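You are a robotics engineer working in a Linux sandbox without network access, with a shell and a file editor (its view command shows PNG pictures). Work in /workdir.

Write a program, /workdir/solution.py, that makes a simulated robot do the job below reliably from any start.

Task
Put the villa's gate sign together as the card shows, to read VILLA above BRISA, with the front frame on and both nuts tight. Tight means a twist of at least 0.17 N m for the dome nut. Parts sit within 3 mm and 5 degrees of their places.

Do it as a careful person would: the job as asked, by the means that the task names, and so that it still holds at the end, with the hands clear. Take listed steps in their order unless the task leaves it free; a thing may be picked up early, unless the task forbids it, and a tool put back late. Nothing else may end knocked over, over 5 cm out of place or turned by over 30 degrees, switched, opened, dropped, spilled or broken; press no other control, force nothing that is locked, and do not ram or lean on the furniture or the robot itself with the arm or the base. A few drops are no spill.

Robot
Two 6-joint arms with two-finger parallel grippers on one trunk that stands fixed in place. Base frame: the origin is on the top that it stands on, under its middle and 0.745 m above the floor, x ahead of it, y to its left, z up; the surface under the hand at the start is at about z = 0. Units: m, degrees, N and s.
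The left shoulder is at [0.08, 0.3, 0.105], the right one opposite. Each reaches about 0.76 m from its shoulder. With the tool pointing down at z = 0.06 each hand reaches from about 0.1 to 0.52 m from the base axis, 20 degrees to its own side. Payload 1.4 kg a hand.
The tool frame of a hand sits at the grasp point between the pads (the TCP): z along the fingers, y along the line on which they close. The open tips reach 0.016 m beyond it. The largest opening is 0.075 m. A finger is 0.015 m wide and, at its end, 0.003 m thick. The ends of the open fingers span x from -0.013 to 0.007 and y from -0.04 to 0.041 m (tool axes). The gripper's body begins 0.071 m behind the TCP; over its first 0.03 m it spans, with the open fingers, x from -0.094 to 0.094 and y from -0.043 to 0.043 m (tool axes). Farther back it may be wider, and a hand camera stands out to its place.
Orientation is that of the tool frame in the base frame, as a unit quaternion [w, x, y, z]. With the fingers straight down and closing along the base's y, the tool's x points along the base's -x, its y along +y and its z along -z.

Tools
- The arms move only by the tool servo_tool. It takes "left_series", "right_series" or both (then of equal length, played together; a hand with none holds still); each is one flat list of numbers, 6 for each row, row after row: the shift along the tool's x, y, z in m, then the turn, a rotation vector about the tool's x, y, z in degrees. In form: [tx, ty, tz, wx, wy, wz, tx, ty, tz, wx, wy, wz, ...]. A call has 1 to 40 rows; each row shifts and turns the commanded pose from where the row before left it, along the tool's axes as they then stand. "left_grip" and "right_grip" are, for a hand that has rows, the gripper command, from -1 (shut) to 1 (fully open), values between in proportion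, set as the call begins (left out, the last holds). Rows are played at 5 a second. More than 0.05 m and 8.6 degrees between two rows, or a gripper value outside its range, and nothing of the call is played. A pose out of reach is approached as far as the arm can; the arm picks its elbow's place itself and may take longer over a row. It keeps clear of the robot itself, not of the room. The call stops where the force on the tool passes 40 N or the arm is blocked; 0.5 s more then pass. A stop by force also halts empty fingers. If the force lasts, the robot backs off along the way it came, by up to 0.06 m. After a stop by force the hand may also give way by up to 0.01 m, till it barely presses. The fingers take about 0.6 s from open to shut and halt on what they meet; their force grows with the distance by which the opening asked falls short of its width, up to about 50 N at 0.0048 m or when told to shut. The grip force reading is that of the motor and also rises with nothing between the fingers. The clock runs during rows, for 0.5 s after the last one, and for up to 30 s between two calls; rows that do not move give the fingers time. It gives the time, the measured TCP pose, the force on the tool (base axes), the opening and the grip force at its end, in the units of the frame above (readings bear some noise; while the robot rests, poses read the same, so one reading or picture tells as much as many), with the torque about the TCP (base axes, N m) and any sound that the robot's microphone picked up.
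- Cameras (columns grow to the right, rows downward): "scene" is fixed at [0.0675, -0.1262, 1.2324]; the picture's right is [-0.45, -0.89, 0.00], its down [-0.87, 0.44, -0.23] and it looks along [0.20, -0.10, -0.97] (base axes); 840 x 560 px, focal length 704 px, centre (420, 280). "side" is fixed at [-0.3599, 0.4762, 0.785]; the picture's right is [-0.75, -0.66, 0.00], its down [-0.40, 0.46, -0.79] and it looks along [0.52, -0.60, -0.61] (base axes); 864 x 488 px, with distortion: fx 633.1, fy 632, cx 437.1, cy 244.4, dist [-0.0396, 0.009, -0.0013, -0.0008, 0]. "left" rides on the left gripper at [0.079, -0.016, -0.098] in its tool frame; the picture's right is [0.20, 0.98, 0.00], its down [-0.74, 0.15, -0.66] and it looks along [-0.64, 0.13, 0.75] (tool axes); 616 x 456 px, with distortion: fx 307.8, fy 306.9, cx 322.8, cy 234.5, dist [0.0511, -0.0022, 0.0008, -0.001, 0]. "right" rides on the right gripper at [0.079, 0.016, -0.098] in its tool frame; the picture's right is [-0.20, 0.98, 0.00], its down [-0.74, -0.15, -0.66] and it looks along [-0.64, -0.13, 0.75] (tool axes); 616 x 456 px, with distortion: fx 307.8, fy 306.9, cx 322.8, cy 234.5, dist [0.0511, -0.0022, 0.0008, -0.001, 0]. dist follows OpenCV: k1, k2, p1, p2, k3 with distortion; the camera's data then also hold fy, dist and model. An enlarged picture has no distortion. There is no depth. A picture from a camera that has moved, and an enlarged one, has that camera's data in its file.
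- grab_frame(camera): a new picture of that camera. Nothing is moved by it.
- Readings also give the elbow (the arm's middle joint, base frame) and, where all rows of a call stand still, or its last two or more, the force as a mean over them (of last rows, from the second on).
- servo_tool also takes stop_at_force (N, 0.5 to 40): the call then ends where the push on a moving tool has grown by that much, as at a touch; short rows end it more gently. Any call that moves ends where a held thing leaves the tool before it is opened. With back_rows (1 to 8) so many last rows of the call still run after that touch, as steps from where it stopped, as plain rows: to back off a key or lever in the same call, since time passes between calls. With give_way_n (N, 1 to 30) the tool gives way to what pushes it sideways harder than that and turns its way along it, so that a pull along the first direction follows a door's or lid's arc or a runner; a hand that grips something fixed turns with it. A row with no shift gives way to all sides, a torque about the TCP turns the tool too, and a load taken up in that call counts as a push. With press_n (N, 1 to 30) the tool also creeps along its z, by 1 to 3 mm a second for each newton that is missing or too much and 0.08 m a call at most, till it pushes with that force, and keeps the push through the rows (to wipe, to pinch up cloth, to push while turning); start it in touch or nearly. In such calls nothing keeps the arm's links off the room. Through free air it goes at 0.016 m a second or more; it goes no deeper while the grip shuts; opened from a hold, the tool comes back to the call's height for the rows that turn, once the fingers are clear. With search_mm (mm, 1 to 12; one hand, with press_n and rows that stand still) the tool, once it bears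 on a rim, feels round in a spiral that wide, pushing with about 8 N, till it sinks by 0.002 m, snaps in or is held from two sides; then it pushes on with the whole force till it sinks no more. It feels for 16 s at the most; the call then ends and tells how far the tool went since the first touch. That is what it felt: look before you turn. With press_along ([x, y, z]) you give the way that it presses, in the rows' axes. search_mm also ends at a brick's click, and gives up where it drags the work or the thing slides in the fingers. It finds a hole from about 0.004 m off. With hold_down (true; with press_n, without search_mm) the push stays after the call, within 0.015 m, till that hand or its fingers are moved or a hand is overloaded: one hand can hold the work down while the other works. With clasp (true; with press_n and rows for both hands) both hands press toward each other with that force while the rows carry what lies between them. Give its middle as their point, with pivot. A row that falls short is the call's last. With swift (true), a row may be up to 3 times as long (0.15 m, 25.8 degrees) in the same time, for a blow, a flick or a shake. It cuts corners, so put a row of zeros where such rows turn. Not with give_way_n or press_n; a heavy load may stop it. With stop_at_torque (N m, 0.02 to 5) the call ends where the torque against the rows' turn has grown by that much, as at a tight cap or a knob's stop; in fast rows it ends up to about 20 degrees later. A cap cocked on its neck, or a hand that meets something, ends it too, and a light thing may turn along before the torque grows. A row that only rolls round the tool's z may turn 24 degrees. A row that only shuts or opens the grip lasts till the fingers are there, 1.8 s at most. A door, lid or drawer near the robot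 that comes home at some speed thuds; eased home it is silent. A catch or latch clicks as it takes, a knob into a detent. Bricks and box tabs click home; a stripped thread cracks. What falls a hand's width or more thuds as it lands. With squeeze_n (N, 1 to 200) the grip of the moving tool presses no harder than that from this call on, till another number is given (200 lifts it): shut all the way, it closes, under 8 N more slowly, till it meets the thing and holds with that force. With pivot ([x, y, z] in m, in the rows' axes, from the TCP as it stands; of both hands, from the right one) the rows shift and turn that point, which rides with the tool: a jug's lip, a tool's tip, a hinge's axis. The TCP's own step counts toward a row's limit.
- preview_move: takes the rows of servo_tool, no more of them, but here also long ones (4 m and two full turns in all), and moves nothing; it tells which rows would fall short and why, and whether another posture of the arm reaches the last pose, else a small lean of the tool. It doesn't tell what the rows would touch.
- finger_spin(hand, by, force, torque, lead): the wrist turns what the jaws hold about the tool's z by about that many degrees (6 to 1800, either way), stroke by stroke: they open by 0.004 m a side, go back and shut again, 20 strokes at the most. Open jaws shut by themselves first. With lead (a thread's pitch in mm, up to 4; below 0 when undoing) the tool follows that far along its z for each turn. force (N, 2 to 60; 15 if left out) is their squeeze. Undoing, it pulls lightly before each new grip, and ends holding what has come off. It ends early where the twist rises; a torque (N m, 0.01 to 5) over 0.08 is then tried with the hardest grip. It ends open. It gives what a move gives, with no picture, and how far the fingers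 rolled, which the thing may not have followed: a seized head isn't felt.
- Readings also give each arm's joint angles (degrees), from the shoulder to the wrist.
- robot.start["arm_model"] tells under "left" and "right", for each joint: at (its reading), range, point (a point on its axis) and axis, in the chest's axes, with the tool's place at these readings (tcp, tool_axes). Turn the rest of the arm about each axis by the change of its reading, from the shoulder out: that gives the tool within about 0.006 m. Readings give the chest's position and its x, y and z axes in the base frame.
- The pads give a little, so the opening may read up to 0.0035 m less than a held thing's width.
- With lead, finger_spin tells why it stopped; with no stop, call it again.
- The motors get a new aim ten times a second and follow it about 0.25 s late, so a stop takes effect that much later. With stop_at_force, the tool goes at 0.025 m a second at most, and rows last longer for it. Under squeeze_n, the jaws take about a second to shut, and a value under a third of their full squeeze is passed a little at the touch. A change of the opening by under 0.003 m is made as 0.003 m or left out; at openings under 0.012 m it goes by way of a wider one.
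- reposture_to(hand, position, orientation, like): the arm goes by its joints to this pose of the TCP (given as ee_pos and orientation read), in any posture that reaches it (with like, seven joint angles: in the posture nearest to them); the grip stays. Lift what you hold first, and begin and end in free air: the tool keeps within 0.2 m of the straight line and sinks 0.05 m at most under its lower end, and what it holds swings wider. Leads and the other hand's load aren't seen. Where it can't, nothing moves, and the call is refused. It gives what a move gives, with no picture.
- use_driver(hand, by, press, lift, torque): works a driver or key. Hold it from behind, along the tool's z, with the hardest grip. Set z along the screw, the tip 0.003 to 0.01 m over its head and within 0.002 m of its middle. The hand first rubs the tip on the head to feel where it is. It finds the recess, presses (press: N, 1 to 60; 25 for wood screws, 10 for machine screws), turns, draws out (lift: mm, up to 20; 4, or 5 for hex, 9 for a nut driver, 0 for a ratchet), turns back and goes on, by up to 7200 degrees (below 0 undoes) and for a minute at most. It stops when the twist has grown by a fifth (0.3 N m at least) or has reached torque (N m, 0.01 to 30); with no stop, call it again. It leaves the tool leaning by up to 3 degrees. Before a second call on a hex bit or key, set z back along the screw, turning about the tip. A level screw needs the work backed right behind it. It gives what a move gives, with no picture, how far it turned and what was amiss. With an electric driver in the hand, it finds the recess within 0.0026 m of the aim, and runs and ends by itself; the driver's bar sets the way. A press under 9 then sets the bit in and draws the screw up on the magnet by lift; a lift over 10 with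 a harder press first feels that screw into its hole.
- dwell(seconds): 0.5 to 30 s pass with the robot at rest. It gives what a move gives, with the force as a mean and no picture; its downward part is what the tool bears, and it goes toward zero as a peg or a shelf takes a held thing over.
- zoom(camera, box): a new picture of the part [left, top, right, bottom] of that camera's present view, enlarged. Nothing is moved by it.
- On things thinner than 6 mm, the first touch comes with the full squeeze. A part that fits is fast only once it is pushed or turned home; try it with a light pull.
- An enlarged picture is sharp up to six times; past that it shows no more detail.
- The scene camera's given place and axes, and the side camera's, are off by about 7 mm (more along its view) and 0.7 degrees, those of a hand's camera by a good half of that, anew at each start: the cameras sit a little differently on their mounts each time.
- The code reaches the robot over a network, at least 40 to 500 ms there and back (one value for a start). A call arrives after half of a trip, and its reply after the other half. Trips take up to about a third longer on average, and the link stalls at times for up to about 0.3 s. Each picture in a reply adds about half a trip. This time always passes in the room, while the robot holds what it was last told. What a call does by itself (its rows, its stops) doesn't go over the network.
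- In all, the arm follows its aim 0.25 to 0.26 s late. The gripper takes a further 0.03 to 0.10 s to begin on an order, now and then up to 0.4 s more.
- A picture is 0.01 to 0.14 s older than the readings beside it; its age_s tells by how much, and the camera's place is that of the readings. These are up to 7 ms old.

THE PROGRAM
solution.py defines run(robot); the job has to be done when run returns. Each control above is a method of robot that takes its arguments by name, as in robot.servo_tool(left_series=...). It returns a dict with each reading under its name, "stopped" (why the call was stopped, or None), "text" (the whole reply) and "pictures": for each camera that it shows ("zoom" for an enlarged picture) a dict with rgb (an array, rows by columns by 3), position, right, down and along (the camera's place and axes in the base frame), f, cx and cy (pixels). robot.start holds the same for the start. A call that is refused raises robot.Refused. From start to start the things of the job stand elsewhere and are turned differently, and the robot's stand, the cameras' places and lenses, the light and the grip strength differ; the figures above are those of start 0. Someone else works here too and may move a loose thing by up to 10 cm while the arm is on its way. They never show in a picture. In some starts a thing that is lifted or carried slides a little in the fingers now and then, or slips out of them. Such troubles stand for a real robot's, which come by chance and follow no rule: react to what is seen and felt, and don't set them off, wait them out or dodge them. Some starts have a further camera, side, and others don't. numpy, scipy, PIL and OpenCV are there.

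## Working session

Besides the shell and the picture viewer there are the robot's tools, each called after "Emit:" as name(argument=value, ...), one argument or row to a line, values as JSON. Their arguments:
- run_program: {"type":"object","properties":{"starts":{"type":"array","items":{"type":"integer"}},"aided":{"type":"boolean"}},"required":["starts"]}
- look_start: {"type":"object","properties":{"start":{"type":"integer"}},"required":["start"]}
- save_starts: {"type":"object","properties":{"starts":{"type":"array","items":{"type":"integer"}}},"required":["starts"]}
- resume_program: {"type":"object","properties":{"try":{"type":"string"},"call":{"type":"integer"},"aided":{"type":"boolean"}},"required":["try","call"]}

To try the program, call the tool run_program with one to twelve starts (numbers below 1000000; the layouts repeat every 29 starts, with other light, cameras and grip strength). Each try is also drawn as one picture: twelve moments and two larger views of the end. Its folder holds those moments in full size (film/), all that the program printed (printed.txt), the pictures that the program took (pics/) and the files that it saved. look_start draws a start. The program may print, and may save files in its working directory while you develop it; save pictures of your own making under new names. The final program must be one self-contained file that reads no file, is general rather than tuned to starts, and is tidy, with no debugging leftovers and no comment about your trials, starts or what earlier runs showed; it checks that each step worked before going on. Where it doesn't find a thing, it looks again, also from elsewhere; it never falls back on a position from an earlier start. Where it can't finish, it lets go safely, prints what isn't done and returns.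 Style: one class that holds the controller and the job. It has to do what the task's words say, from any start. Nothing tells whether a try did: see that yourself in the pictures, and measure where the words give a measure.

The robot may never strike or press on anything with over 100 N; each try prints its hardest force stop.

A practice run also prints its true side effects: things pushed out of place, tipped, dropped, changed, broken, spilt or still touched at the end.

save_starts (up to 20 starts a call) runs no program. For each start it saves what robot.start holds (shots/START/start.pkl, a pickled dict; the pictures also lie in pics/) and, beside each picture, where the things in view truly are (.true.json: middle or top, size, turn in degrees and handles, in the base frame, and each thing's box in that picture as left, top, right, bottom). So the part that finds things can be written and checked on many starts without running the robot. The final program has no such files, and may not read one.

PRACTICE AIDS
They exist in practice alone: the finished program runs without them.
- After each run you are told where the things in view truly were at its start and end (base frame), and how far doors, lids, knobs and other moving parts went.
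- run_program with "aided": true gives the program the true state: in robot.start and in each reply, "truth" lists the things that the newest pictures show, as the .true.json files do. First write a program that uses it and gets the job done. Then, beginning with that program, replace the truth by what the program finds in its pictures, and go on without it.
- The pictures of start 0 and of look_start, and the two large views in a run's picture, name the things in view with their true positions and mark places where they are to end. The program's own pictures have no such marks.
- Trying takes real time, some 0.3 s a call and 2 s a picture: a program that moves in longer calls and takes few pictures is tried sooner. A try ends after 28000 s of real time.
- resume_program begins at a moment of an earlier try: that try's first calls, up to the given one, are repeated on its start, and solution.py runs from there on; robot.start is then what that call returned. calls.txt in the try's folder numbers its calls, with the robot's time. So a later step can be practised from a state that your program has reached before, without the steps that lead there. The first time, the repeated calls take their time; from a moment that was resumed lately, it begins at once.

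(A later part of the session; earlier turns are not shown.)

```bash
cd /workdir && cat parts/a_geom.py
```

```text
"""Assembles the gate sign: letter tiles, front frame, two dome nuts.

Lengths are in mm and angles in radians inside this file; the robot's units are used only at its interface.
A part's frame has x along the reading direction, y toward the top of the sign and z up, with z = 0 under the part.
"""
from collections import Counter
from contextlib import suppress
from functools import lru_cache, partial

import cv2
import numpy as np
from scipy.spatial.transform import Rotation

DEG = np.pi / 180


# ---------------------------------------------------------------- rigid geometry (works on stacks of poses)

def pose(R=np.eye(3), p=(0, 0, 0)):
    R, p = np.asarray(R, float), np.asarray(p, float)
    T = np.zeros(np.broadcast_shapes(R.shape[:-2], p.shape[:-1]) + (4, 4))
    T[..., :3, :3], T[..., :3, 3], T[..., 3, 3] = R, p, 1
    return T


def shift(x=0, y=0, z=0):
    return pose(p=np.stack(np.broadcast_arrays(x, y, z), -1))


def turn(axis, angle):
    angle = np.asarray(angle, float)
    i, j = (axis + 1) % 3, (axis + 2) % 3
    T = np.zeros(angle.shape + (4, 4))
    T[..., axis, axis] = T[..., 3, 3] = 1
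    T[..., i, i] = T[..., j, j] = np.cos(angle)
    T[..., j, i], T[..., i, j] = np.sin(angle), -np.sin(angle)
    return T


def flat(x, y, yaw, z=0):
    return shift(x, y, z) @ turn(2, yaw)


def inverse(T):
    R = np.swapaxes(T[..., :3, :3], -1, -2)
    return pose(R, -(R @ T[..., :3, 3:])[..., 0])


def apply(T, points):
    return np.asarray(points, float) @ np.swapaxes(T[..., :3, :3], -1, -2) + T[..., None, :3, 3]


def to_pose(v):
    return pose(Rotation.from_rotvec(v[..., 3:]).as_matrix(), v[..., :3])


def to_vector(T):
    return np.concatenate([T[..., :3, 3], Rotation.from_matrix(T[..., :3, :3]).as_rotvec()], -1)


def yaw_of(T):
    return np.arctan2(T[..., 1, 0], T[..., 0, 0])


def tilt_of(T):
    return np.arccos(np.clip(np.abs(T[..., 2, 2]), 0, 1))


def level(T, z=0):
    return flat(T[0, 3], T[1, 3], yaw_of(T), z)


def gap(A, B):
    """Distance between two poses in the table's plane."""
    return np.linalg.norm(A[..., :2, 3] - B[..., :2, 3], axis=-1)


def nearest_rotation(M):
    u, _, v = np.linalg.svd(M)
    return u @ v


def box(x, y, z=(0,)):
    return np.array([(a, b, c) for a in x for b in y for c in z], float)


# ---------------------------------------------------------------- the arms

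SIDE = {"left": 1, "right": -1}
JOINT_LOW = np.array([-148, -88, 2, -88, 2, -118]) * DEG
JOINT_HIGH = np.array([148, 118, 175, 88, 178, 118]) * DEG
UPPER_ARM, FOREARM, WRIST = 264, (245, 60), 74
FLANGE = turn(1, np.pi / 2) @ shift(44, 0, 166.3)
DOWN = turn(1, np.pi)
TIP = 16


def arm_base(hand):
    return shift(60, 300 * SIDE[hand], 105)


def links(hand, q):
    """Frames of the upper arm, the forearm, the wrist and the tool. Both arms count their joints alike here."""
    upper = arm_base(hand) @ turn(2, q[..., 0]) @ shift(20) @ turn(1, q[..., 1])
    fore = upper @ shift(z=UPPER_ARM) @ turn(1, q[..., 2] - np.pi / 2)
    wrist = fore @ shift(FOREARM[0], 0, FOREARM[1]) @ turn(1, q[..., 3])
    return upper, fore, wrist, wrist @ shift(WRIST) @ turn(2, np.pi / 2 - q[..., 4]) @ turn(0, q[..., 5]) @ FLANGE


def forward(hand, q):
    return links(hand, q)[3]


def solve(hand, T):
    """Joint angles for a tool pose; not a number where it is out of reach."""
    W = inverse(arm_base(hand)) @ T @ inverse(FLANGE)
    swing = np.arctan2(W[..., 1, 3], W[..., 0, 3])
    W = turn(2, -swing) @ W
    pitch = np.arctan2(-W[..., 0, 0], -W[..., 2, 0]) + np.pi / 2
    aside = np.arcsin(np.clip(W[..., 1, 0], -1, 1))
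    rest = turn(2, -aside) @ turn(1, -pitch) @ W
    u, v = W[..., 0, 3] - 20 - WRIST * np.cos(pitch), W[..., 2, 3] + WRIST * np.sin(pitch)
    a, b, c = UPPER_ARM, np.hypot(*FOREARM), np.hypot(u, v)
    with np.errstate(invalid="ignore"):
        shoulder = np.arctan2(u, v) - np.arccos((a * a + c * c - b * b) / (2 * a * c))
        elbow = np.pi - np.arccos((a * a + b * b - c * c) / (2 * a * b)) + np.arctan2(FOREARM[1], FOREARM[0])
    return np.stack([swing, shoulder, elbow, pitch - shoulder - elbow + np.pi / 2, np.pi / 2 - aside,
                     np.arctan2(rest[..., 2, 1], rest[..., 1, 1])], -1)


def leeway(q):
    """How far a posture is from the ends of its joints and from a stretched elbow."""
    spare = np.minimum(np.minimum(q - JOINT_LOW, JOINT_HIGH - q).min(-1), (q[..., 2] - 24 * DEG) / 2)
    return np.nan_to_num(spare, nan=-1)
```

```bash
cd /workdir && cat parts/c_grasp.py
```

```text
# ---------------------------------------------------------------- grasps and the room that the hand takes

HOVER, TRAY_END = 45, 76.2
TIGHT = 0.37  # N m beyond the wrist's friction: twice what is asked, as the reading is rough
RADIUS = {"tile": 34, "nut": 16, "sign": 125, "frame": 115}
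SHAPES = {"tile": [TILE_SHAPE], "nut": [disc(0, 0, 13)], "frame": FRAME_SHAPES}
HEIGHT = {"tile": TILE_TOP, "nut": NUT_TOP, "frame": FRAME_TOP}
UNDERSIDE = {"tile": box((-15, 0, 15), (-29, -10, 10, 29)), "nut": prism(disc(0, 0, 13)[::3], 0, 0),
             "frame": np.vstack([box(np.linspace(-85, 85, 11), np.linspace(-70, 70, 9)), box((-113, -100, 100, 113), (-9, 9))])}
HAND_BODY = np.vstack([box(np.linspace(-94, 6, 5), (-44, -22, 0, 22, 44), (-70, -100)), box((63, 95), (-30, 0, 30), (-82, -114)),
                       box((25,), (-12, 12), (-110,)), box((-76, -44, -12), (-32, 0, 32), (-140, -190))])
WRIST_BODY = box((-40, 20, 80), (-45, 45), (-45, 20, 85))
FOREARM_BODY = box((60, 130, 200), (-35, 35), (15,))


def hand_points(opening, width):
    """Points of the hand in the tool frame, for fingers that go from an opening to a width."""
    fingers = [box(np.linspace(far, 6, 3), np.outer((1, -1), (width / 2 + 2.6, opening / 2, opening / 2 + thick)).ravel(), (z,))
               for z, far, thick in ((TIP, -6, 3), (4, -16, 5), (-11, -30, 8), (-32, -48, 17), (-60, -75, 26))]
    return np.vstack(fingers + [HAND_BODY])


HAND_MARGIN = np.clip(0.14 * (TIP - hand_points(0, 0)[:, 2]), 0, 10)


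def make_grasps(ways, leans):
    """Ways are (place of the fingertips, turn, width, opening, cost, whether it serves to mount the part)."""
    return [{"tool": shift(*tips) @ shift(z=3.5 * abs(np.sin(lean * DEG))) @ turn(2, yaw * DEG) @ DOWN
             @ turn(1, -lean * DEG) @ shift(z=-TIP), "width": width, "opening": opening,
             "points": hand_points(opening, width), "closed": hand_points(width + 4, width), "cost": cost + (lean / 12) ** 2, "mounts": mounts and abs(lean) <= most}
            for tips, yaw, width, opening, cost, mounts, most in ways for lean in leans]


GRASPS = {
    "tile": make_grasps([((0, 0, 5.2), yaw, 58, opening, cost, True, 24) for yaw in (0, 180) for opening, cost in ((72, 0), (64, 2))]
                        + [((0, y, 3.5), yaw, 30, opening, cost + abs(y) / 6, False, 0) for yaw in (90, 270)
                           for y in (0, 14, -14) for opening, cost in ((44, 0.5), (36, 2.5))],
                        (0, 8, -8, 16, -16, 24, -24, 32, -32)),
    "nut": make_grasps([((0, 0, 2.8), yaw, 25.5, 42, 0, True, 0) for yaw in range(0, 360, 15)], (0, 10, -10, 20, -20, 30, -30)),
    "frame": make_grasps([((0, y, 0.6), yaw, width, 30, cost, True, 16) for yaw in (0, 180)
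                          for y, width, cost in ((0, 13.8, 0), (65.35, 10.7, 5), (-65.35, 10.7, 5))], (0, 8, -8, 16, -16, 24, -24)),
}


def height_at(heights, points):
    cells = np.nan_to_num((points[..., :2] - MAP[::2]) / CELL).astype(int)
    return heights[np.clip(cells[..., 1], 0, heights.shape[0] - 1), np.clip(cells[..., 0], 0, heights.shape[1] - 1)]


def headroom(heights, points, needed=0):
    return (points[..., 2] - needed - height_at(heights, points)).min(-1)


def robot_heights():
    """The robot's own plates, pedestals and mast."""
    heights = np.zeros(plane_grid(*MAP, CELL).shape[:2], np.float32)
    for hand in SIDE:
        paint(heights, arm_base(hand), rectangle(-38, 38, -102, 102), 20, 0)
        paint(heights, arm_base(hand), disc(0, 0, 46), 150, 0)
    paint(heights, np.eye(4), disc(0, 0, 50), 30, 0)
    paint(heights, np.eye(4), disc(0, 0, 28), 900, 0)
    return heights
```

```bash
cd /workdir && cat parts/b_vision.py
```

```text
# ---------------------------------------------------------------- shapes of the parts

TILE_TOP, PLATE_TOP, WALL_TOP, BOSS_TOP, STUD_TOP, REST_TOP, FRAME_TOP, NUT_TOP = 9, 4, 9, 13.1, 26.2, 14, 5, 18.5
STUD_X, ROW_Y, PITCH, NUT_SEAT = 100, 33.5, 30.45, BOSS_TOP + FRAME_TOP
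POT_TOP, CARD_TOP = 118, 280
MAP, CELL = np.array([-320, 800, -920, 920]), 2
WORDS = ("VILLA", "BRISA")
PLATE = [(118, -20), (118, 20), (85, 70.6), (-85, 70.6), (-118, 20), (-118, -20), (-85, -70.6), (85, -70.6)]
NUT_PROFILE = [(12, 0), (12.5, 0.5), (12.8, 1.6), (12.8, 9.8), (12.5, 11.3), (12, 11.8), (9.2, 15), (7.3, 16.6), (4, 18)]
LETTERS = {
    "V": [(3, [(-7.4, 9.6), (0.2, -9)]), (1.4, [(0.2, -10.5), (8, 9.6)]), (1.2, [(-11.2, 9.6), (-1.8, 9.6)]),
          (1.2, [(3.8, 9.6), (11.6, 9.6)])],
    "I": [(3, [(0, 9), (0, -10)]), (1.2, [(-5, 9.6), (5, 9.6)]), (1.2, [(-5, -10.4), (5, -10.4)])],
    "L": [(3, [(-3.8, 9), (-3.8, -10)]), (1.2, [(-9, 9.6), (1.8, 9.6)]),
          (1.4, [(-9, -10.4), (7, -10.2), (8.6, -4.5)])],
    "A": [(3, [(0, 8), (7.4, -10)]), (1.4, [(-0.4, 9.6), (-8, -10)]), (1.2, [(-5, -3.3), (4, -3.3)]),
          (1.2, [(-11.6, -10.4), (-3.5, -10.4)]), (1.2, [(1.8, -10.4), (11, -10.4)])],
    "B": [(3, [(-4, 9), (-4, -10)]), (1.2, [(-9, 9.6), (2, 9.6), (5, 7.5), (5, 2.5), (2, 0), (-4, 0)]),
          (1.2, [(2, 0), (6.5, -2.5), (6.5, -8), (3, -10.4), (-9, -10.4)]),
          (3, [(5.6, 6.5), (5.6, 3.5)]), (3, [(7.3, -3.5), (7.3, -7)])],
    "R": [(3, [(-4.6, 9), (-4.6, -10)]), (1.2, [(-9.6, 9.6), (2, 9.6), (5, 7.5), (5, 2.3), (2, -0.5), (-4, -0.5)]),
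          (1.2, [(-9.6, -10.4), (0.5, -10.4)]), (3, [(5.8, 6.5), (5.8, 3.3)]),
          (2.6, [(3.5, -1.5), (5.5, -4.5), (6.5, -9), (8.5, -10)])],
    "S": [(1.3, [(5.8, 4), (5.8, 9.5), (4, 8.3), (0, 9.7), (-4, 8.8), (-6, 6)]),
          (2.8, [(-5.8, 5), (-4.5, 2.3), (4, -1.8), (5.9, -5)]),
          (1.3, [(6, -6), (4, -9.5), (0, -10.5), (-5, -9), (-7, -10.3), (-7, -3.5)])],
}
BLUE_INSIDE, DARK_INSIDE, BRASS_INSIDE = np.eye(3)


def line(a, b, count, inset=0.08):
    """Points and directions along an edge. Seen from above, the inside lies to the left."""
    a, b = (np.append(p, 0)[:3].astype(float) for p in (a, b))
    return a + np.linspace(inset, 1 - inset, count)[:, None] * (b - a), np.tile((b - a) / np.linalg.norm(b - a), (count, 1))


def arc(centre, radius, angles, sense=1):
    c, s = np.cos(angles), np.sin(angles)
    return np.append(centre, 0)[:3] + np.c_[c, s, 0 * c] * radius, np.c_[-s, c, 0 * c] * sense


def skyline(edge, profile, eye):
    """Moves an edge to that point of its cross-section (outward, up) which stands out most for the eye."""
    points, along = edge
    out = np.c_[along[:, 1], -along[:, 0], 0 * along[:, 0]]
    options = np.stack([points + out * a + (0, 0, b) for a, b in profile], 1)
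    angle = np.arctan2(((options - eye) * out[:, None]).sum(-1), eye[2] - options[..., 2])
    return options[np.arange(len(points)), angle.argmax(1)], along


def flanks(centre, radius, low, high, eye, count):
    """The two straight outlines of an upright cylinder."""
    toward = eye[:2] - centre
    angles = np.arctan2(toward[1], toward[0]) + np.array([1, -1]) * np.arccos(min(radius / np.hypot(*toward), 1))
    right, left = arc(centre, radius, angles)[0][:, :2]
    return [line((*right, low), (*right, high), count), line((*left, high), (*left, low), count)]


def joined(edges, colour):
    points, along = (np.vstack(part) for part in zip(*edges))
    return points, along, np.tile(colour, (len(points), 1))


def tile_edges(eye, sides=True):
    w, end, band = 14.86, 28.9, 18
    x, t = np.linspace(13.5, -13.5, 20), np.linspace(0, 2 * np.pi, 14, endpoint=False)
    wave = np.c_[x, -20.36 - 1.15 * np.sin(x * 0.419), 0 * x], np.c_[-1 + 0 * x, 0.482 * np.cos(x * 0.419), 0 * x]
    dot = np.c_[5.97 * np.cos(t), 22.24 - 3.1 * np.sin(t), 0 * t], np.c_[-5.97 * np.sin(t), -3.1 * np.cos(t), 0 * t]
    edges = [line((w, end), (-w, end), 12), line((-w, band), (w, band), 14), line((-w, -end), (w, -end), 12), wave, dot]
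    if sides:
        edges += [line((-w, end), (-w, band), 7, 0.15), line((w, band), (w, end), 7, 0.15),
                  line((w, -end), (w, -21), 6, 0.15), line((-w, -21), (-w, -end), 6, 0.15)]
    points, along, colour = joined(edges, BLUE_INSIDE)
    return points + (0, 0, TILE_TOP), along, colour


laid_tile_edges = partial(tile_edges, sides=False)


def sign_edges(eye, framed=False):
    edges = []
    for a, b in zip(PLATE, PLATE[1:] + PLATE[:1]):
        profile = [(-0.3, 0), (0, 0.4), (0, PLATE_TOP - 0.4), (-0.3, PLATE_TOP)]
        points, along = line(a, b, 44 if a[1] == b[1] else 18, 0.04)
        if a[1] == b[1]:
            profile += [(-3.75, WALL_TOP)] + [(0, BOSS_TOP + FRAME_TOP)] * framed
        points, along = skyline((points, along), profile, eye)
        keep = ((np.abs(points[:, 0]) > 47) | (points[:, 1] < 60)) & (points[:, 2] < BOSS_TOP)
        edges.append((points[keep], along[keep]))
    studs = [edge for x in (-STUD_X, STUD_X) for edge in flanks(np.array([x, 0]), 2.9, 19.5, STUD_TOP - 1.2, eye, 4)]
    return tuple(np.vstack(pair) for pair in zip(joined(edges, DARK_INSIDE), joined(studs, -DARK_INSIDE)))


def frame_edges(eye):
    edges = []
    for s in (1, -1):
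        for a, b, count in (((85, 70.7), (-85, 70.7), 34), ((85, 14), (85, 70.7), 12), ((85, -70.7), (85, -14), 12),
                            ((-74, 60), (74, 60), 30), ((74, 60), (74, 6.9), 12), ((74, 6.9), (-74, 6.9), 30),
                            ((-74, 6.9), (-74, 60), 12)):
            edges.append(line(np.multiply(a, s), np.multiply(b, s), count, 0.06))
        edges.append(arc((STUD_X * s, 0), 12.95, np.linspace(-2.2, 2.2, 14) + (s < 0) * np.pi))
    profile = [(-0.3, 0), (0, 0.3), (0, FRAME_TOP - 0.3), (-0.3, FRAME_TOP)]
    return joined([skyline(edge, profile, eye) for edge in edges], DARK_INSIDE)


def nut_edges(eye):
    ring = arc((0, 0), 0, np.linspace(0, 2 * np.pi, 56, endpoint=False))
    return joined([skyline(ring, NUT_PROFILE, eye)] + flanks(np.zeros(2), 12.8, 1.6, 9.8, eye, 6), BRASS_INSIDE)


def finger_edges(eye, opening=75):
    edges = []
    for s in (1, -1):
        corners = np.array([(-29.7, 0.2, -11.8), (-5.6, 0, 15.9), (5.7, 0, 16), (5.8, 1.3, 16.15), (5.8, 2.1, 16.15),
                            (5.4, 2.9, 16.6), (5.5, 7.8, -11), (5.6, 16.4, -31.8)]) * (1, s, 1) + (0, s * opening / 2, 0)
        for i, count in ((0, 14), (1, 8), (3, 4), (5, 14), (6, 10)):
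            edges.append(line(*corners[i:i + 2][::-s], count, 0.12))
    return joined(edges, DARK_INSIDE)


def hand_blocks(opening):
    """Corners of convex blocks that cover the gripper as its own camera sees it."""
    fingers = [np.vstack([box(x, (s * opening / 2, s * (opening / 2 + thick)), (z,)) for x, thick, z in levels])
               for s in (1, -1) for levels in ((((-6.7, 6.3), 3.5, 17), ((-31, 6.3), 8.5, -11)),
                                               (((-31, 6.3), 8.5, -11), ((-70, 6.3), 30, -62)))]
    return fingers + [box((-94, 8), (-62, 62), (-58, -100))]


def rectangle(x0, x1, y0, y1):
    return np.array([(x0, y0), (x1, y0), (x1, y1), (x0, y1)], float)


def disc(x, y, a, b=None):
    return arc((x, y), (a, b or a, 0), np.linspace(0, 2 * np.pi, 24))[0][:, :2]


def prism(polygon, low, high):
    return np.vstack([np.c_[polygon, np.full(len(polygon), z)] for z in (low, high)])


WOOD, IRON, WHITE, BLUE, TEAL, YELLOW, BRASS = ((160, 128, 90), (52, 50, 50), (185, 180, 165), (35, 55, 125),
                                                (60, 115, 135), (190, 160, 40), (135, 90, 30))
TONES = np.array([[0.17, 1, 0], [0.17, -1, -1], [0.17, 0, 1]], np.float32)
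TILE_SHAPE = rectangle(-15, 15, -29, 29)
FRAME_SHAPES = [rectangle(-85, 85, 60, 70.7), rectangle(-85, 85, -70.7, -60), rectangle(-STUD_X, STUD_X, -7, 7),
                rectangle(74, 85, -70, 70), rectangle(-85, -74, -70, 70), disc(STUD_X, 0, 13), disc(-STUD_X, 0, 13)]
REST_SHAPES = [rectangle(47, 61, -78, 78), rectangle(-61, -47, -78, 78)]
SIGN_SHAPES = [np.array(PLATE, float), disc(-25, 85, 16), disc(25, 85, 16)]
TILE_PAINT = [(WHITE, TILE_SHAPE), (BLUE, rectangle(-15, 15, 18, 29)), (YELLOW, disc(0, 22.2, 6, 3.1)),
              (TEAL, rectangle(-15, 15, -29, -20.4)), ((140, 140, 150), rectangle(-8, 8, -11, 10))]
SIGN_PAINT = [(IRON, shape) for shape in SIGN_SHAPES]
FRAME_PAINT = [(IRON, shape) for shape in FRAME_SHAPES]
# How a part may look: half the size of the template, its step, the turns to try, the ground, the coloured polygons.
LOOKS = {
    "sign": (130, 5, range(0, 360, 6), WOOD, SIGN_PAINT),
    "sign with tiles": (130, 5, range(0, 360, 6), WOOD, SIGN_PAINT + [(WOOD, rectangle(-76, 76, -62, 62))]),
    "frame on rest": (116, 4, range(-180, 0, 4), WOOD, FRAME_PAINT + [(IRON, shape) for shape in REST_SHAPES]),
    "frame": (116, 4, range(-180, 0, 4), WOOD, FRAME_PAINT),
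    "frame on sign": (116, 4, range(-180, 0, 4), WOOD, FRAME_PAINT),
    "tile": (35, 2.5, range(0, 360, 10), WOOD, TILE_PAINT),
    "tile on sign": (35, 2.5, range(0, 360, 10), (95, 95, 100), TILE_PAINT),
    "nut": (22, 2, [0], WOOD, [(BRASS, disc(0, 0, 13))]),
    "nut on sign": (22, 2, [0], (95, 95, 100), [(BRASS, disc(0, 0, 13))]),
}
EDGES = {"tile": tile_edges, "nut": nut_edges, "sign": sign_edges, "frame": frame_edges}
FACE = {"tile": TILE_TOP, "nut": 9, "sign": PLATE_TOP, "frame": FRAME_TOP / 2}


# ---------------------------------------------------------------- seeing

def camera_pose(picture):
    axes = np.array([picture["right"], picture["down"], picture["along"]], float).T
    return pose(nearest_rotation(axes), np.multiply(picture["position"], 1000))


def make_view(picture, T):
    """A picture with its lens and pose, cues that are low on blue, on iron and on brass, and a mask of what to ignore."""
    rgb = picture["rgb"].astype(np.float32)
    cues = rgb[..., 0] - rgb[..., 2], rgb.max(-1) - 0.4 * rgb.min(-1), np.log(rgb + 12) @ np.float32([-40, -80, 120])
    return {"image": rgb, "cues": np.dstack(cues), "hidden": np.zeros(rgb.shape[:2], np.uint8), "pose": T,
            "f": picture["f"], "cx": picture["cx"], "cy": picture["cy"]}


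def project(view, points):
    P = apply(inverse(view["pose"]), points)
    depth = np.maximum(P[..., 2], 1)
    return P[..., :2] / depth[..., None] * view["f"] + (view["cx"], view["cy"]), depth


def sample(image, uv, outside=0):
    uv = (uv - 0.5).astype(np.float32)
    return cv2.remap(image, uv[..., 0], uv[..., 1], cv2.INTER_LINEAR, borderValue=(outside,) * 4)


def plane_grid(x0, x1, y0, y1, step):
    x, y = np.meshgrid(np.arange(x0, x1, step) + step / 2, np.arange(y0, y1, step) + step / 2)
    return np.stack([x, y, 0 * x], -1)


def colours(view, grid):
    """Log brightness, redness and blueness at the points of a grid; not a number where they are not in view."""
    uv, depth = project(view, grid)
    blur = 0.4 * np.linalg.norm(grid[0, 1] - grid[0, 0]) * view["f"] / np.median(depth)
    image = cv2.GaussianBlur(view["image"], (0, 0), float(np.clip(blur, 0.3, 8)))
    image[view["hidden"] > 0] = np.nan
    return np.log(sample(image, uv, np.nan) + 12) @ TONES


def hide(view, blocks):
    for block in blocks:
        hull = cv2.convexHull(np.clip(project(view, block)[0], -9999, 9999).astype(np.int32))
        cv2.fillConvexPoly(view["hidden"], hull, 1)


@lru_cache(maxsize=None)
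def template(look, degrees):
    half, step, _, ground, shapes = LOOKS[look]
    count = 4 * round(half / step)
    image = np.full((2 * count, 2 * count, 3), ground, np.float32)
    for colour, polygon in shapes:
        corners = polygon @ turn(2, degrees * DEG)[:2, :2].T * 4 / step + count - 0.5
        cv2.fillPoly(image, [np.round(corners).astype(np.int32)], colour)
    return np.log(cv2.resize(image, None, fx=0.25, fy=0.25, interpolation=cv2.INTER_AREA) + 12) @ TONES


def spot(view, look, z, bounds):
    """Places within bounds (x0, x1, y0, y1) that look like a part, best first, as (likeness, pose)."""
    half, step, angles = LOOKS[look][:3]
    grid = plane_grid(*np.add(bounds, (-half, half, -half, half)), step) + (0, 0, z + FACE[look.split()[0]])
    image = colours(view, grid)
    if np.isnan(image).all():
        return []
    image = np.nan_to_num(image - np.nanmedian(image, (0, 1)))
    pattern = template(look, 0)
    size, ones = len(pattern), np.ones(pattern.shape[:2], np.float32)
    total = [cv2.matchTemplate(image[..., i], ones, cv2.TM_CCORR) for i in range(3)]
    spread = cv2.matchTemplate((image ** 2).sum(-1), ones, cv2.TM_CCORR) - sum(t * t for t in total) / ones.size
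    scores = np.stack([cv2.matchTemplate(image, template(look, angle), cv2.TM_CCOEFF) for angle in angles])
    best = 2 * scores.max(0) / (spread + pattern.var((0, 1)).sum() * ones.size)
    peaks = np.argwhere((best == cv2.dilate(best, np.ones((size // 2 | 1,) * 2))) & (best > 0.25))
    found = [(best[j, i], flat(*grid[j, i, :2] + (size - 1) * step / 2, angles[scores[:, j, i].argmax()] * DEG, z))
             for j, i in peaks]
    return sorted(found, key=lambda item: -item[0])


def outline(view, T, model):
    """The model's visible edge points with their colour cues, pixels, outward normals and pixels per mm."""
    points, along, colour = model(apply(inverse(T), view["pose"][None, :3, 3])[0])
    uv, depth = project(view, apply(T, points))
    tangent = project(view, apply(T, points + 0.05 * along))[0] - uv
    normal = tangent[:, ::-1] * (-1, 1) / (np.linalg.norm(tangent, axis=1, keepdims=True) + 1e-9)
    seen = ((sample(view["hidden"], uv[:, None], 1)[:, 0] == 0) & (uv > 5).all(1)
            & (uv < np.array(view["image"].shape[1::-1]) - 5).all(1))
    return points[seen], colour[seen], uv[seen], normal[seen], view["f"] / depth[seen]


def sweep(view, model, guess, radius, width):
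    """Slides the model's outline across the picture. Returns the pose with the best contrast and that contrast."""
    points, colour, uv, normal, scale = outline(view, guess, model)
    if len(points) < 8:
        return guess, 0
    count = int(np.ceil(1.5 * radius / width))
    offsets = plane_grid(-count - 0.5, count, -count - 0.5, count, 1).reshape(-1, 3) * radius / count
    image = cv2.GaussianBlur(view["cues"], (0, 0), float(np.clip(0.5 * width * scale.mean(), 0.5, 8)))
    spots = uv[:, None] + offsets[:, :2] * scale[:, None, None]
    across = (normal * width * scale[:, None])[:, None]
    rise = ((sample(image, spots + across, np.nan) - sample(image, spots - across, np.nan)) * colour[:, None]).sum(-1)
    score = (np.nan_to_num(np.tanh(rise / 35)) * (sample(view["hidden"], spots, 1) == 0)).mean(0)
    return pose(p=view["pose"][:3, :3] @ offsets[score.argmax()]) @ guess, score.max()


def find_edges(view, T, model, reach):
    """Looks for the model's edges within reach. Returns model points, image normals, found pixels, and which count."""
    points, colour, uv, normal, scale = outline(view, T, model)
    if not len(points):
        return points, normal, uv, np.zeros(0, bool)
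    step = np.maximum(reach * scale / 24, 0.25)
    count, half = 24, int(np.clip(1.2 / np.median(step), 1, 5) + 0.5)
    offsets = np.arange(-count - half, count + half + 1) * step[:, None]
    spots = uv[:, None] + offsets[..., None] * normal[:, None]
    profile = sum(sample(view["cues"], spots + k * normal[:, None, ::-1] * (1, -1)) for k in (-2, -1, 0, 1, 2)) / 5
    value = (profile * colour[:, None]).sum(-1)
    rise = value[:, 2 * half:] - value[:, :-2 * half]
    rise *= sample(view["hidden"], spots[:, half:-half], 1) == 0
    peak = (rise * np.exp(-0.5 * (np.arange(-count, count + 1) / count) ** 2))[:, 1:-1].argmax(1) + 1
    a, b, c = (rise[np.arange(len(peak)), peak + k] for k in (-1, 0, 1))
    fine = np.clip(0.5 * (a - c) / np.minimum(a - 2 * b + c, -1e-6), -1, 1)
    good = (b >= a) & (b >= c) & (b > max(4, 0.15 * np.percentile(b, 80)))
    return points, normal, uv + normal * ((peak - count + fine) * step)[:, None], good


def fit(views, model, guess, slack, reaches):
    """Refines a pose on the edges in the views. Slack is the guess's uncertainty (mm, degrees) in its own axes.

    Returns the pose, the share of the visible edge points that agree with it, and their number.
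    """
    T, prior = guess, np.diag(1 / (np.asarray(slack, float) * (1, 1, 1, DEG, DEG, DEG)) ** 2)
    for reach in reaches:
        found = [(view, *find_edges(view, T, model, reach)) for view in views]
        for _ in range(5):
            H, g, agree, visible = prior.copy(), -prior @ to_vector(inverse(guess) @ T), 0, 0
            for view, points, normal, target, good in found:
                M = inverse(view["pose"]) @ T
                P = apply(M, points)
                uv = P[:, :2] / P[:, 2:] * view["f"] + (view["cx"], view["cy"])
                pixel = P[:, 2] / view["f"]
                error = ((target - uv) * normal).sum(1) * pixel
                push = np.c_[normal, -(normal * P[:, :2]).sum(1) / P[:, 2]] @ M[:3, :3]
                J, noise = np.c_[push, np.cross(points, push)], np.hypot(0.5 * pixel, 0.05)
                weight = good / noise ** 2 / (1 + (error / np.maximum(1.5 * noise, reach / 4)) ** 2) ** 2
                H, g = H + (J.T * weight) @ J, g + (J.T * weight) @ error
                agree, visible = agree + (good & (np.abs(error) < 2.5 * noise)).sum(), visible + len(good)
            T = T @ to_pose(np.linalg.solve(H, g))
    return T, agree / max(visible, 1), agree


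def locate(view, model, guess, radius, slack):
    """The best fit within radius of a guess, as fit gives it."""
    reaches = [reach for reach in (16, 8, 4, 2, 1, 0.6) if reach <= max(radius, 2)]
    best = fit([view], model, guess, slack, reaches)
    if best[1] < 0.8 and radius > 2:
        start = sweep(view, model, guess, radius, np.clip(radius / 12, 0.7, 2))[0]
        best = max(best, *(fit([view], model, start, slack, reaches[-n:]) for n in (3, 5)), key=lambda result: result[2])
    return best


def read_letter(view, T):
    """The letter on a tile and its lead over the next best one."""
    grid = plane_grid(-13, 13, -14, 14, 0.5) + (0, 0, TILE_TOP)
    tones = colours(view, apply(T, grid))
    ink = np.nan_to_num(np.nanmean(tones[..., 0]) - tones[..., 0]) if np.isfinite(tones).any() else 0 * grid[..., 0]
    scores = {}
    for letter, strokes in LETTERS.items():
        drawn = np.zeros((280, 260), np.float32)
        for width, stroke in strokes:
            cv2.polylines(drawn, [np.round((np.array(stroke) + (13, 14)) * 10).astype(np.int32)], False, 1, int(width * 10))
        drawn = cv2.GaussianBlur(cv2.resize(drawn, ink.shape[::-1], interpolation=cv2.INTER_AREA), (0, 0), 0.8)
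        scores[letter] = np.corrcoef(drawn.ravel(), ink.ravel())[0, 1]
    first, second = sorted(scores, key=scores.get)[:-3:-1]
    return first, scores[first] - scores[second], scores[first]


def scenery(view, sign, frames):
    """Heights of the pots and the card over the map's cells; not a number where the view does not tell."""
    grid = plane_grid(*MAP, 2 * CELL)
    tones = colours(view, grid)
    unseen = np.isnan(tones[..., 0])
    middle = (grid[..., 0] > 100) & (grid[..., 0] < 500) & (np.abs(grid[..., 1]) < 600) & ~unseen
    if middle.sum() < 2000:
        return np.nan
    light, red, blue = np.moveaxis(np.nan_to_num(tones - np.median(tones[middle], 0)), -1, 0)
    known = np.zeros(unseen.shape, np.uint8)
    for T, shape in [(sign, rectangle(-125, 125, -78, 108))] + [(T, rectangle(-120, 120, -85, 85)) for T in frames]:
        if T is not None:
            paint(known, T, shape, 1, 0, 2 * CELL)

    def cleaned(mask, *steps):
        mask = (mask & (known == 0)).astype(np.uint8)
        for operation, size in steps:
            kernel = cv2.getStructuringElement(cv2.MORPH_ELLIPSE, (size // (2 * CELL) | 1,) * 2)
            mask = cv2.morphologyEx(mask, operation, kernel)
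        return mask

    clay = cleaned((red > 0.14) & (light < 0.12), (cv2.MORPH_CLOSE, 14), (cv2.MORPH_OPEN, 10), (cv2.MORPH_CLOSE, 60),
                   (cv2.MORPH_OPEN, 40))
    for contour in cv2.findContours(clay, cv2.RETR_EXTERNAL, cv2.CHAIN_APPROX_SIMPLE)[0]:
        if np.ptp(contour[:, 0], axis=0).max() * 2 * CELL < 260:
            cv2.fillConvexPoly(clay, cv2.convexHull(contour), 1)
    eye = view["pose"][:3, 3]
    behind = eye[:2] + (grid[..., :2] - eye[:2]) * eye[2] / (eye[2] - 60)
    pots = clay & sample(clay | unseen, (behind - MAP[::2]) / (2 * CELL), 1)
    pots = cv2.dilate(pots, cv2.getStructuringElement(cv2.MORPH_ELLIPSE, (13, 13)))
    card = cleaned((blue - red > 0.28) & (grid[..., 0] > 430), (cv2.MORPH_CLOSE, 10), (cv2.MORPH_OPEN, 70))
    depth = np.cumsum(np.maximum.accumulate(card, 1), 1) * 2 * CELL
    ramp = np.roll(np.minimum(3 * depth, CARD_TOP).astype(np.float32), -2, 1)
    heights = np.maximum(pots * np.float32(POT_TOP), cv2.dilate(ramp, np.ones((9, 1))))
    heights[unseen & (heights == 0)] = np.nan
    return cv2.resize(heights, None, fx=2, fy=2, interpolation=cv2.INTER_NEAREST)


def paint(heights, T, polygon, height, margin, cell=CELL):
    """Raises a map of heights over a polygon of the part at T."""
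    corners = (apply(T, prism(polygon, 0, 0))[:len(polygon), :2] - MAP[::2]) / cell - 0.5
    corners, layer = [np.round(corners * 16).astype(np.int32)], np.zeros(heights.shape, np.uint8)
    cv2.fillPoly(layer, corners, 1, shift=4)
    if margin >= cell:
        cv2.polylines(layer, corners, True, 1, round(2 * margin / cell), shift=4)
    heights[(layer > 0) & (heights < height)] = height
```

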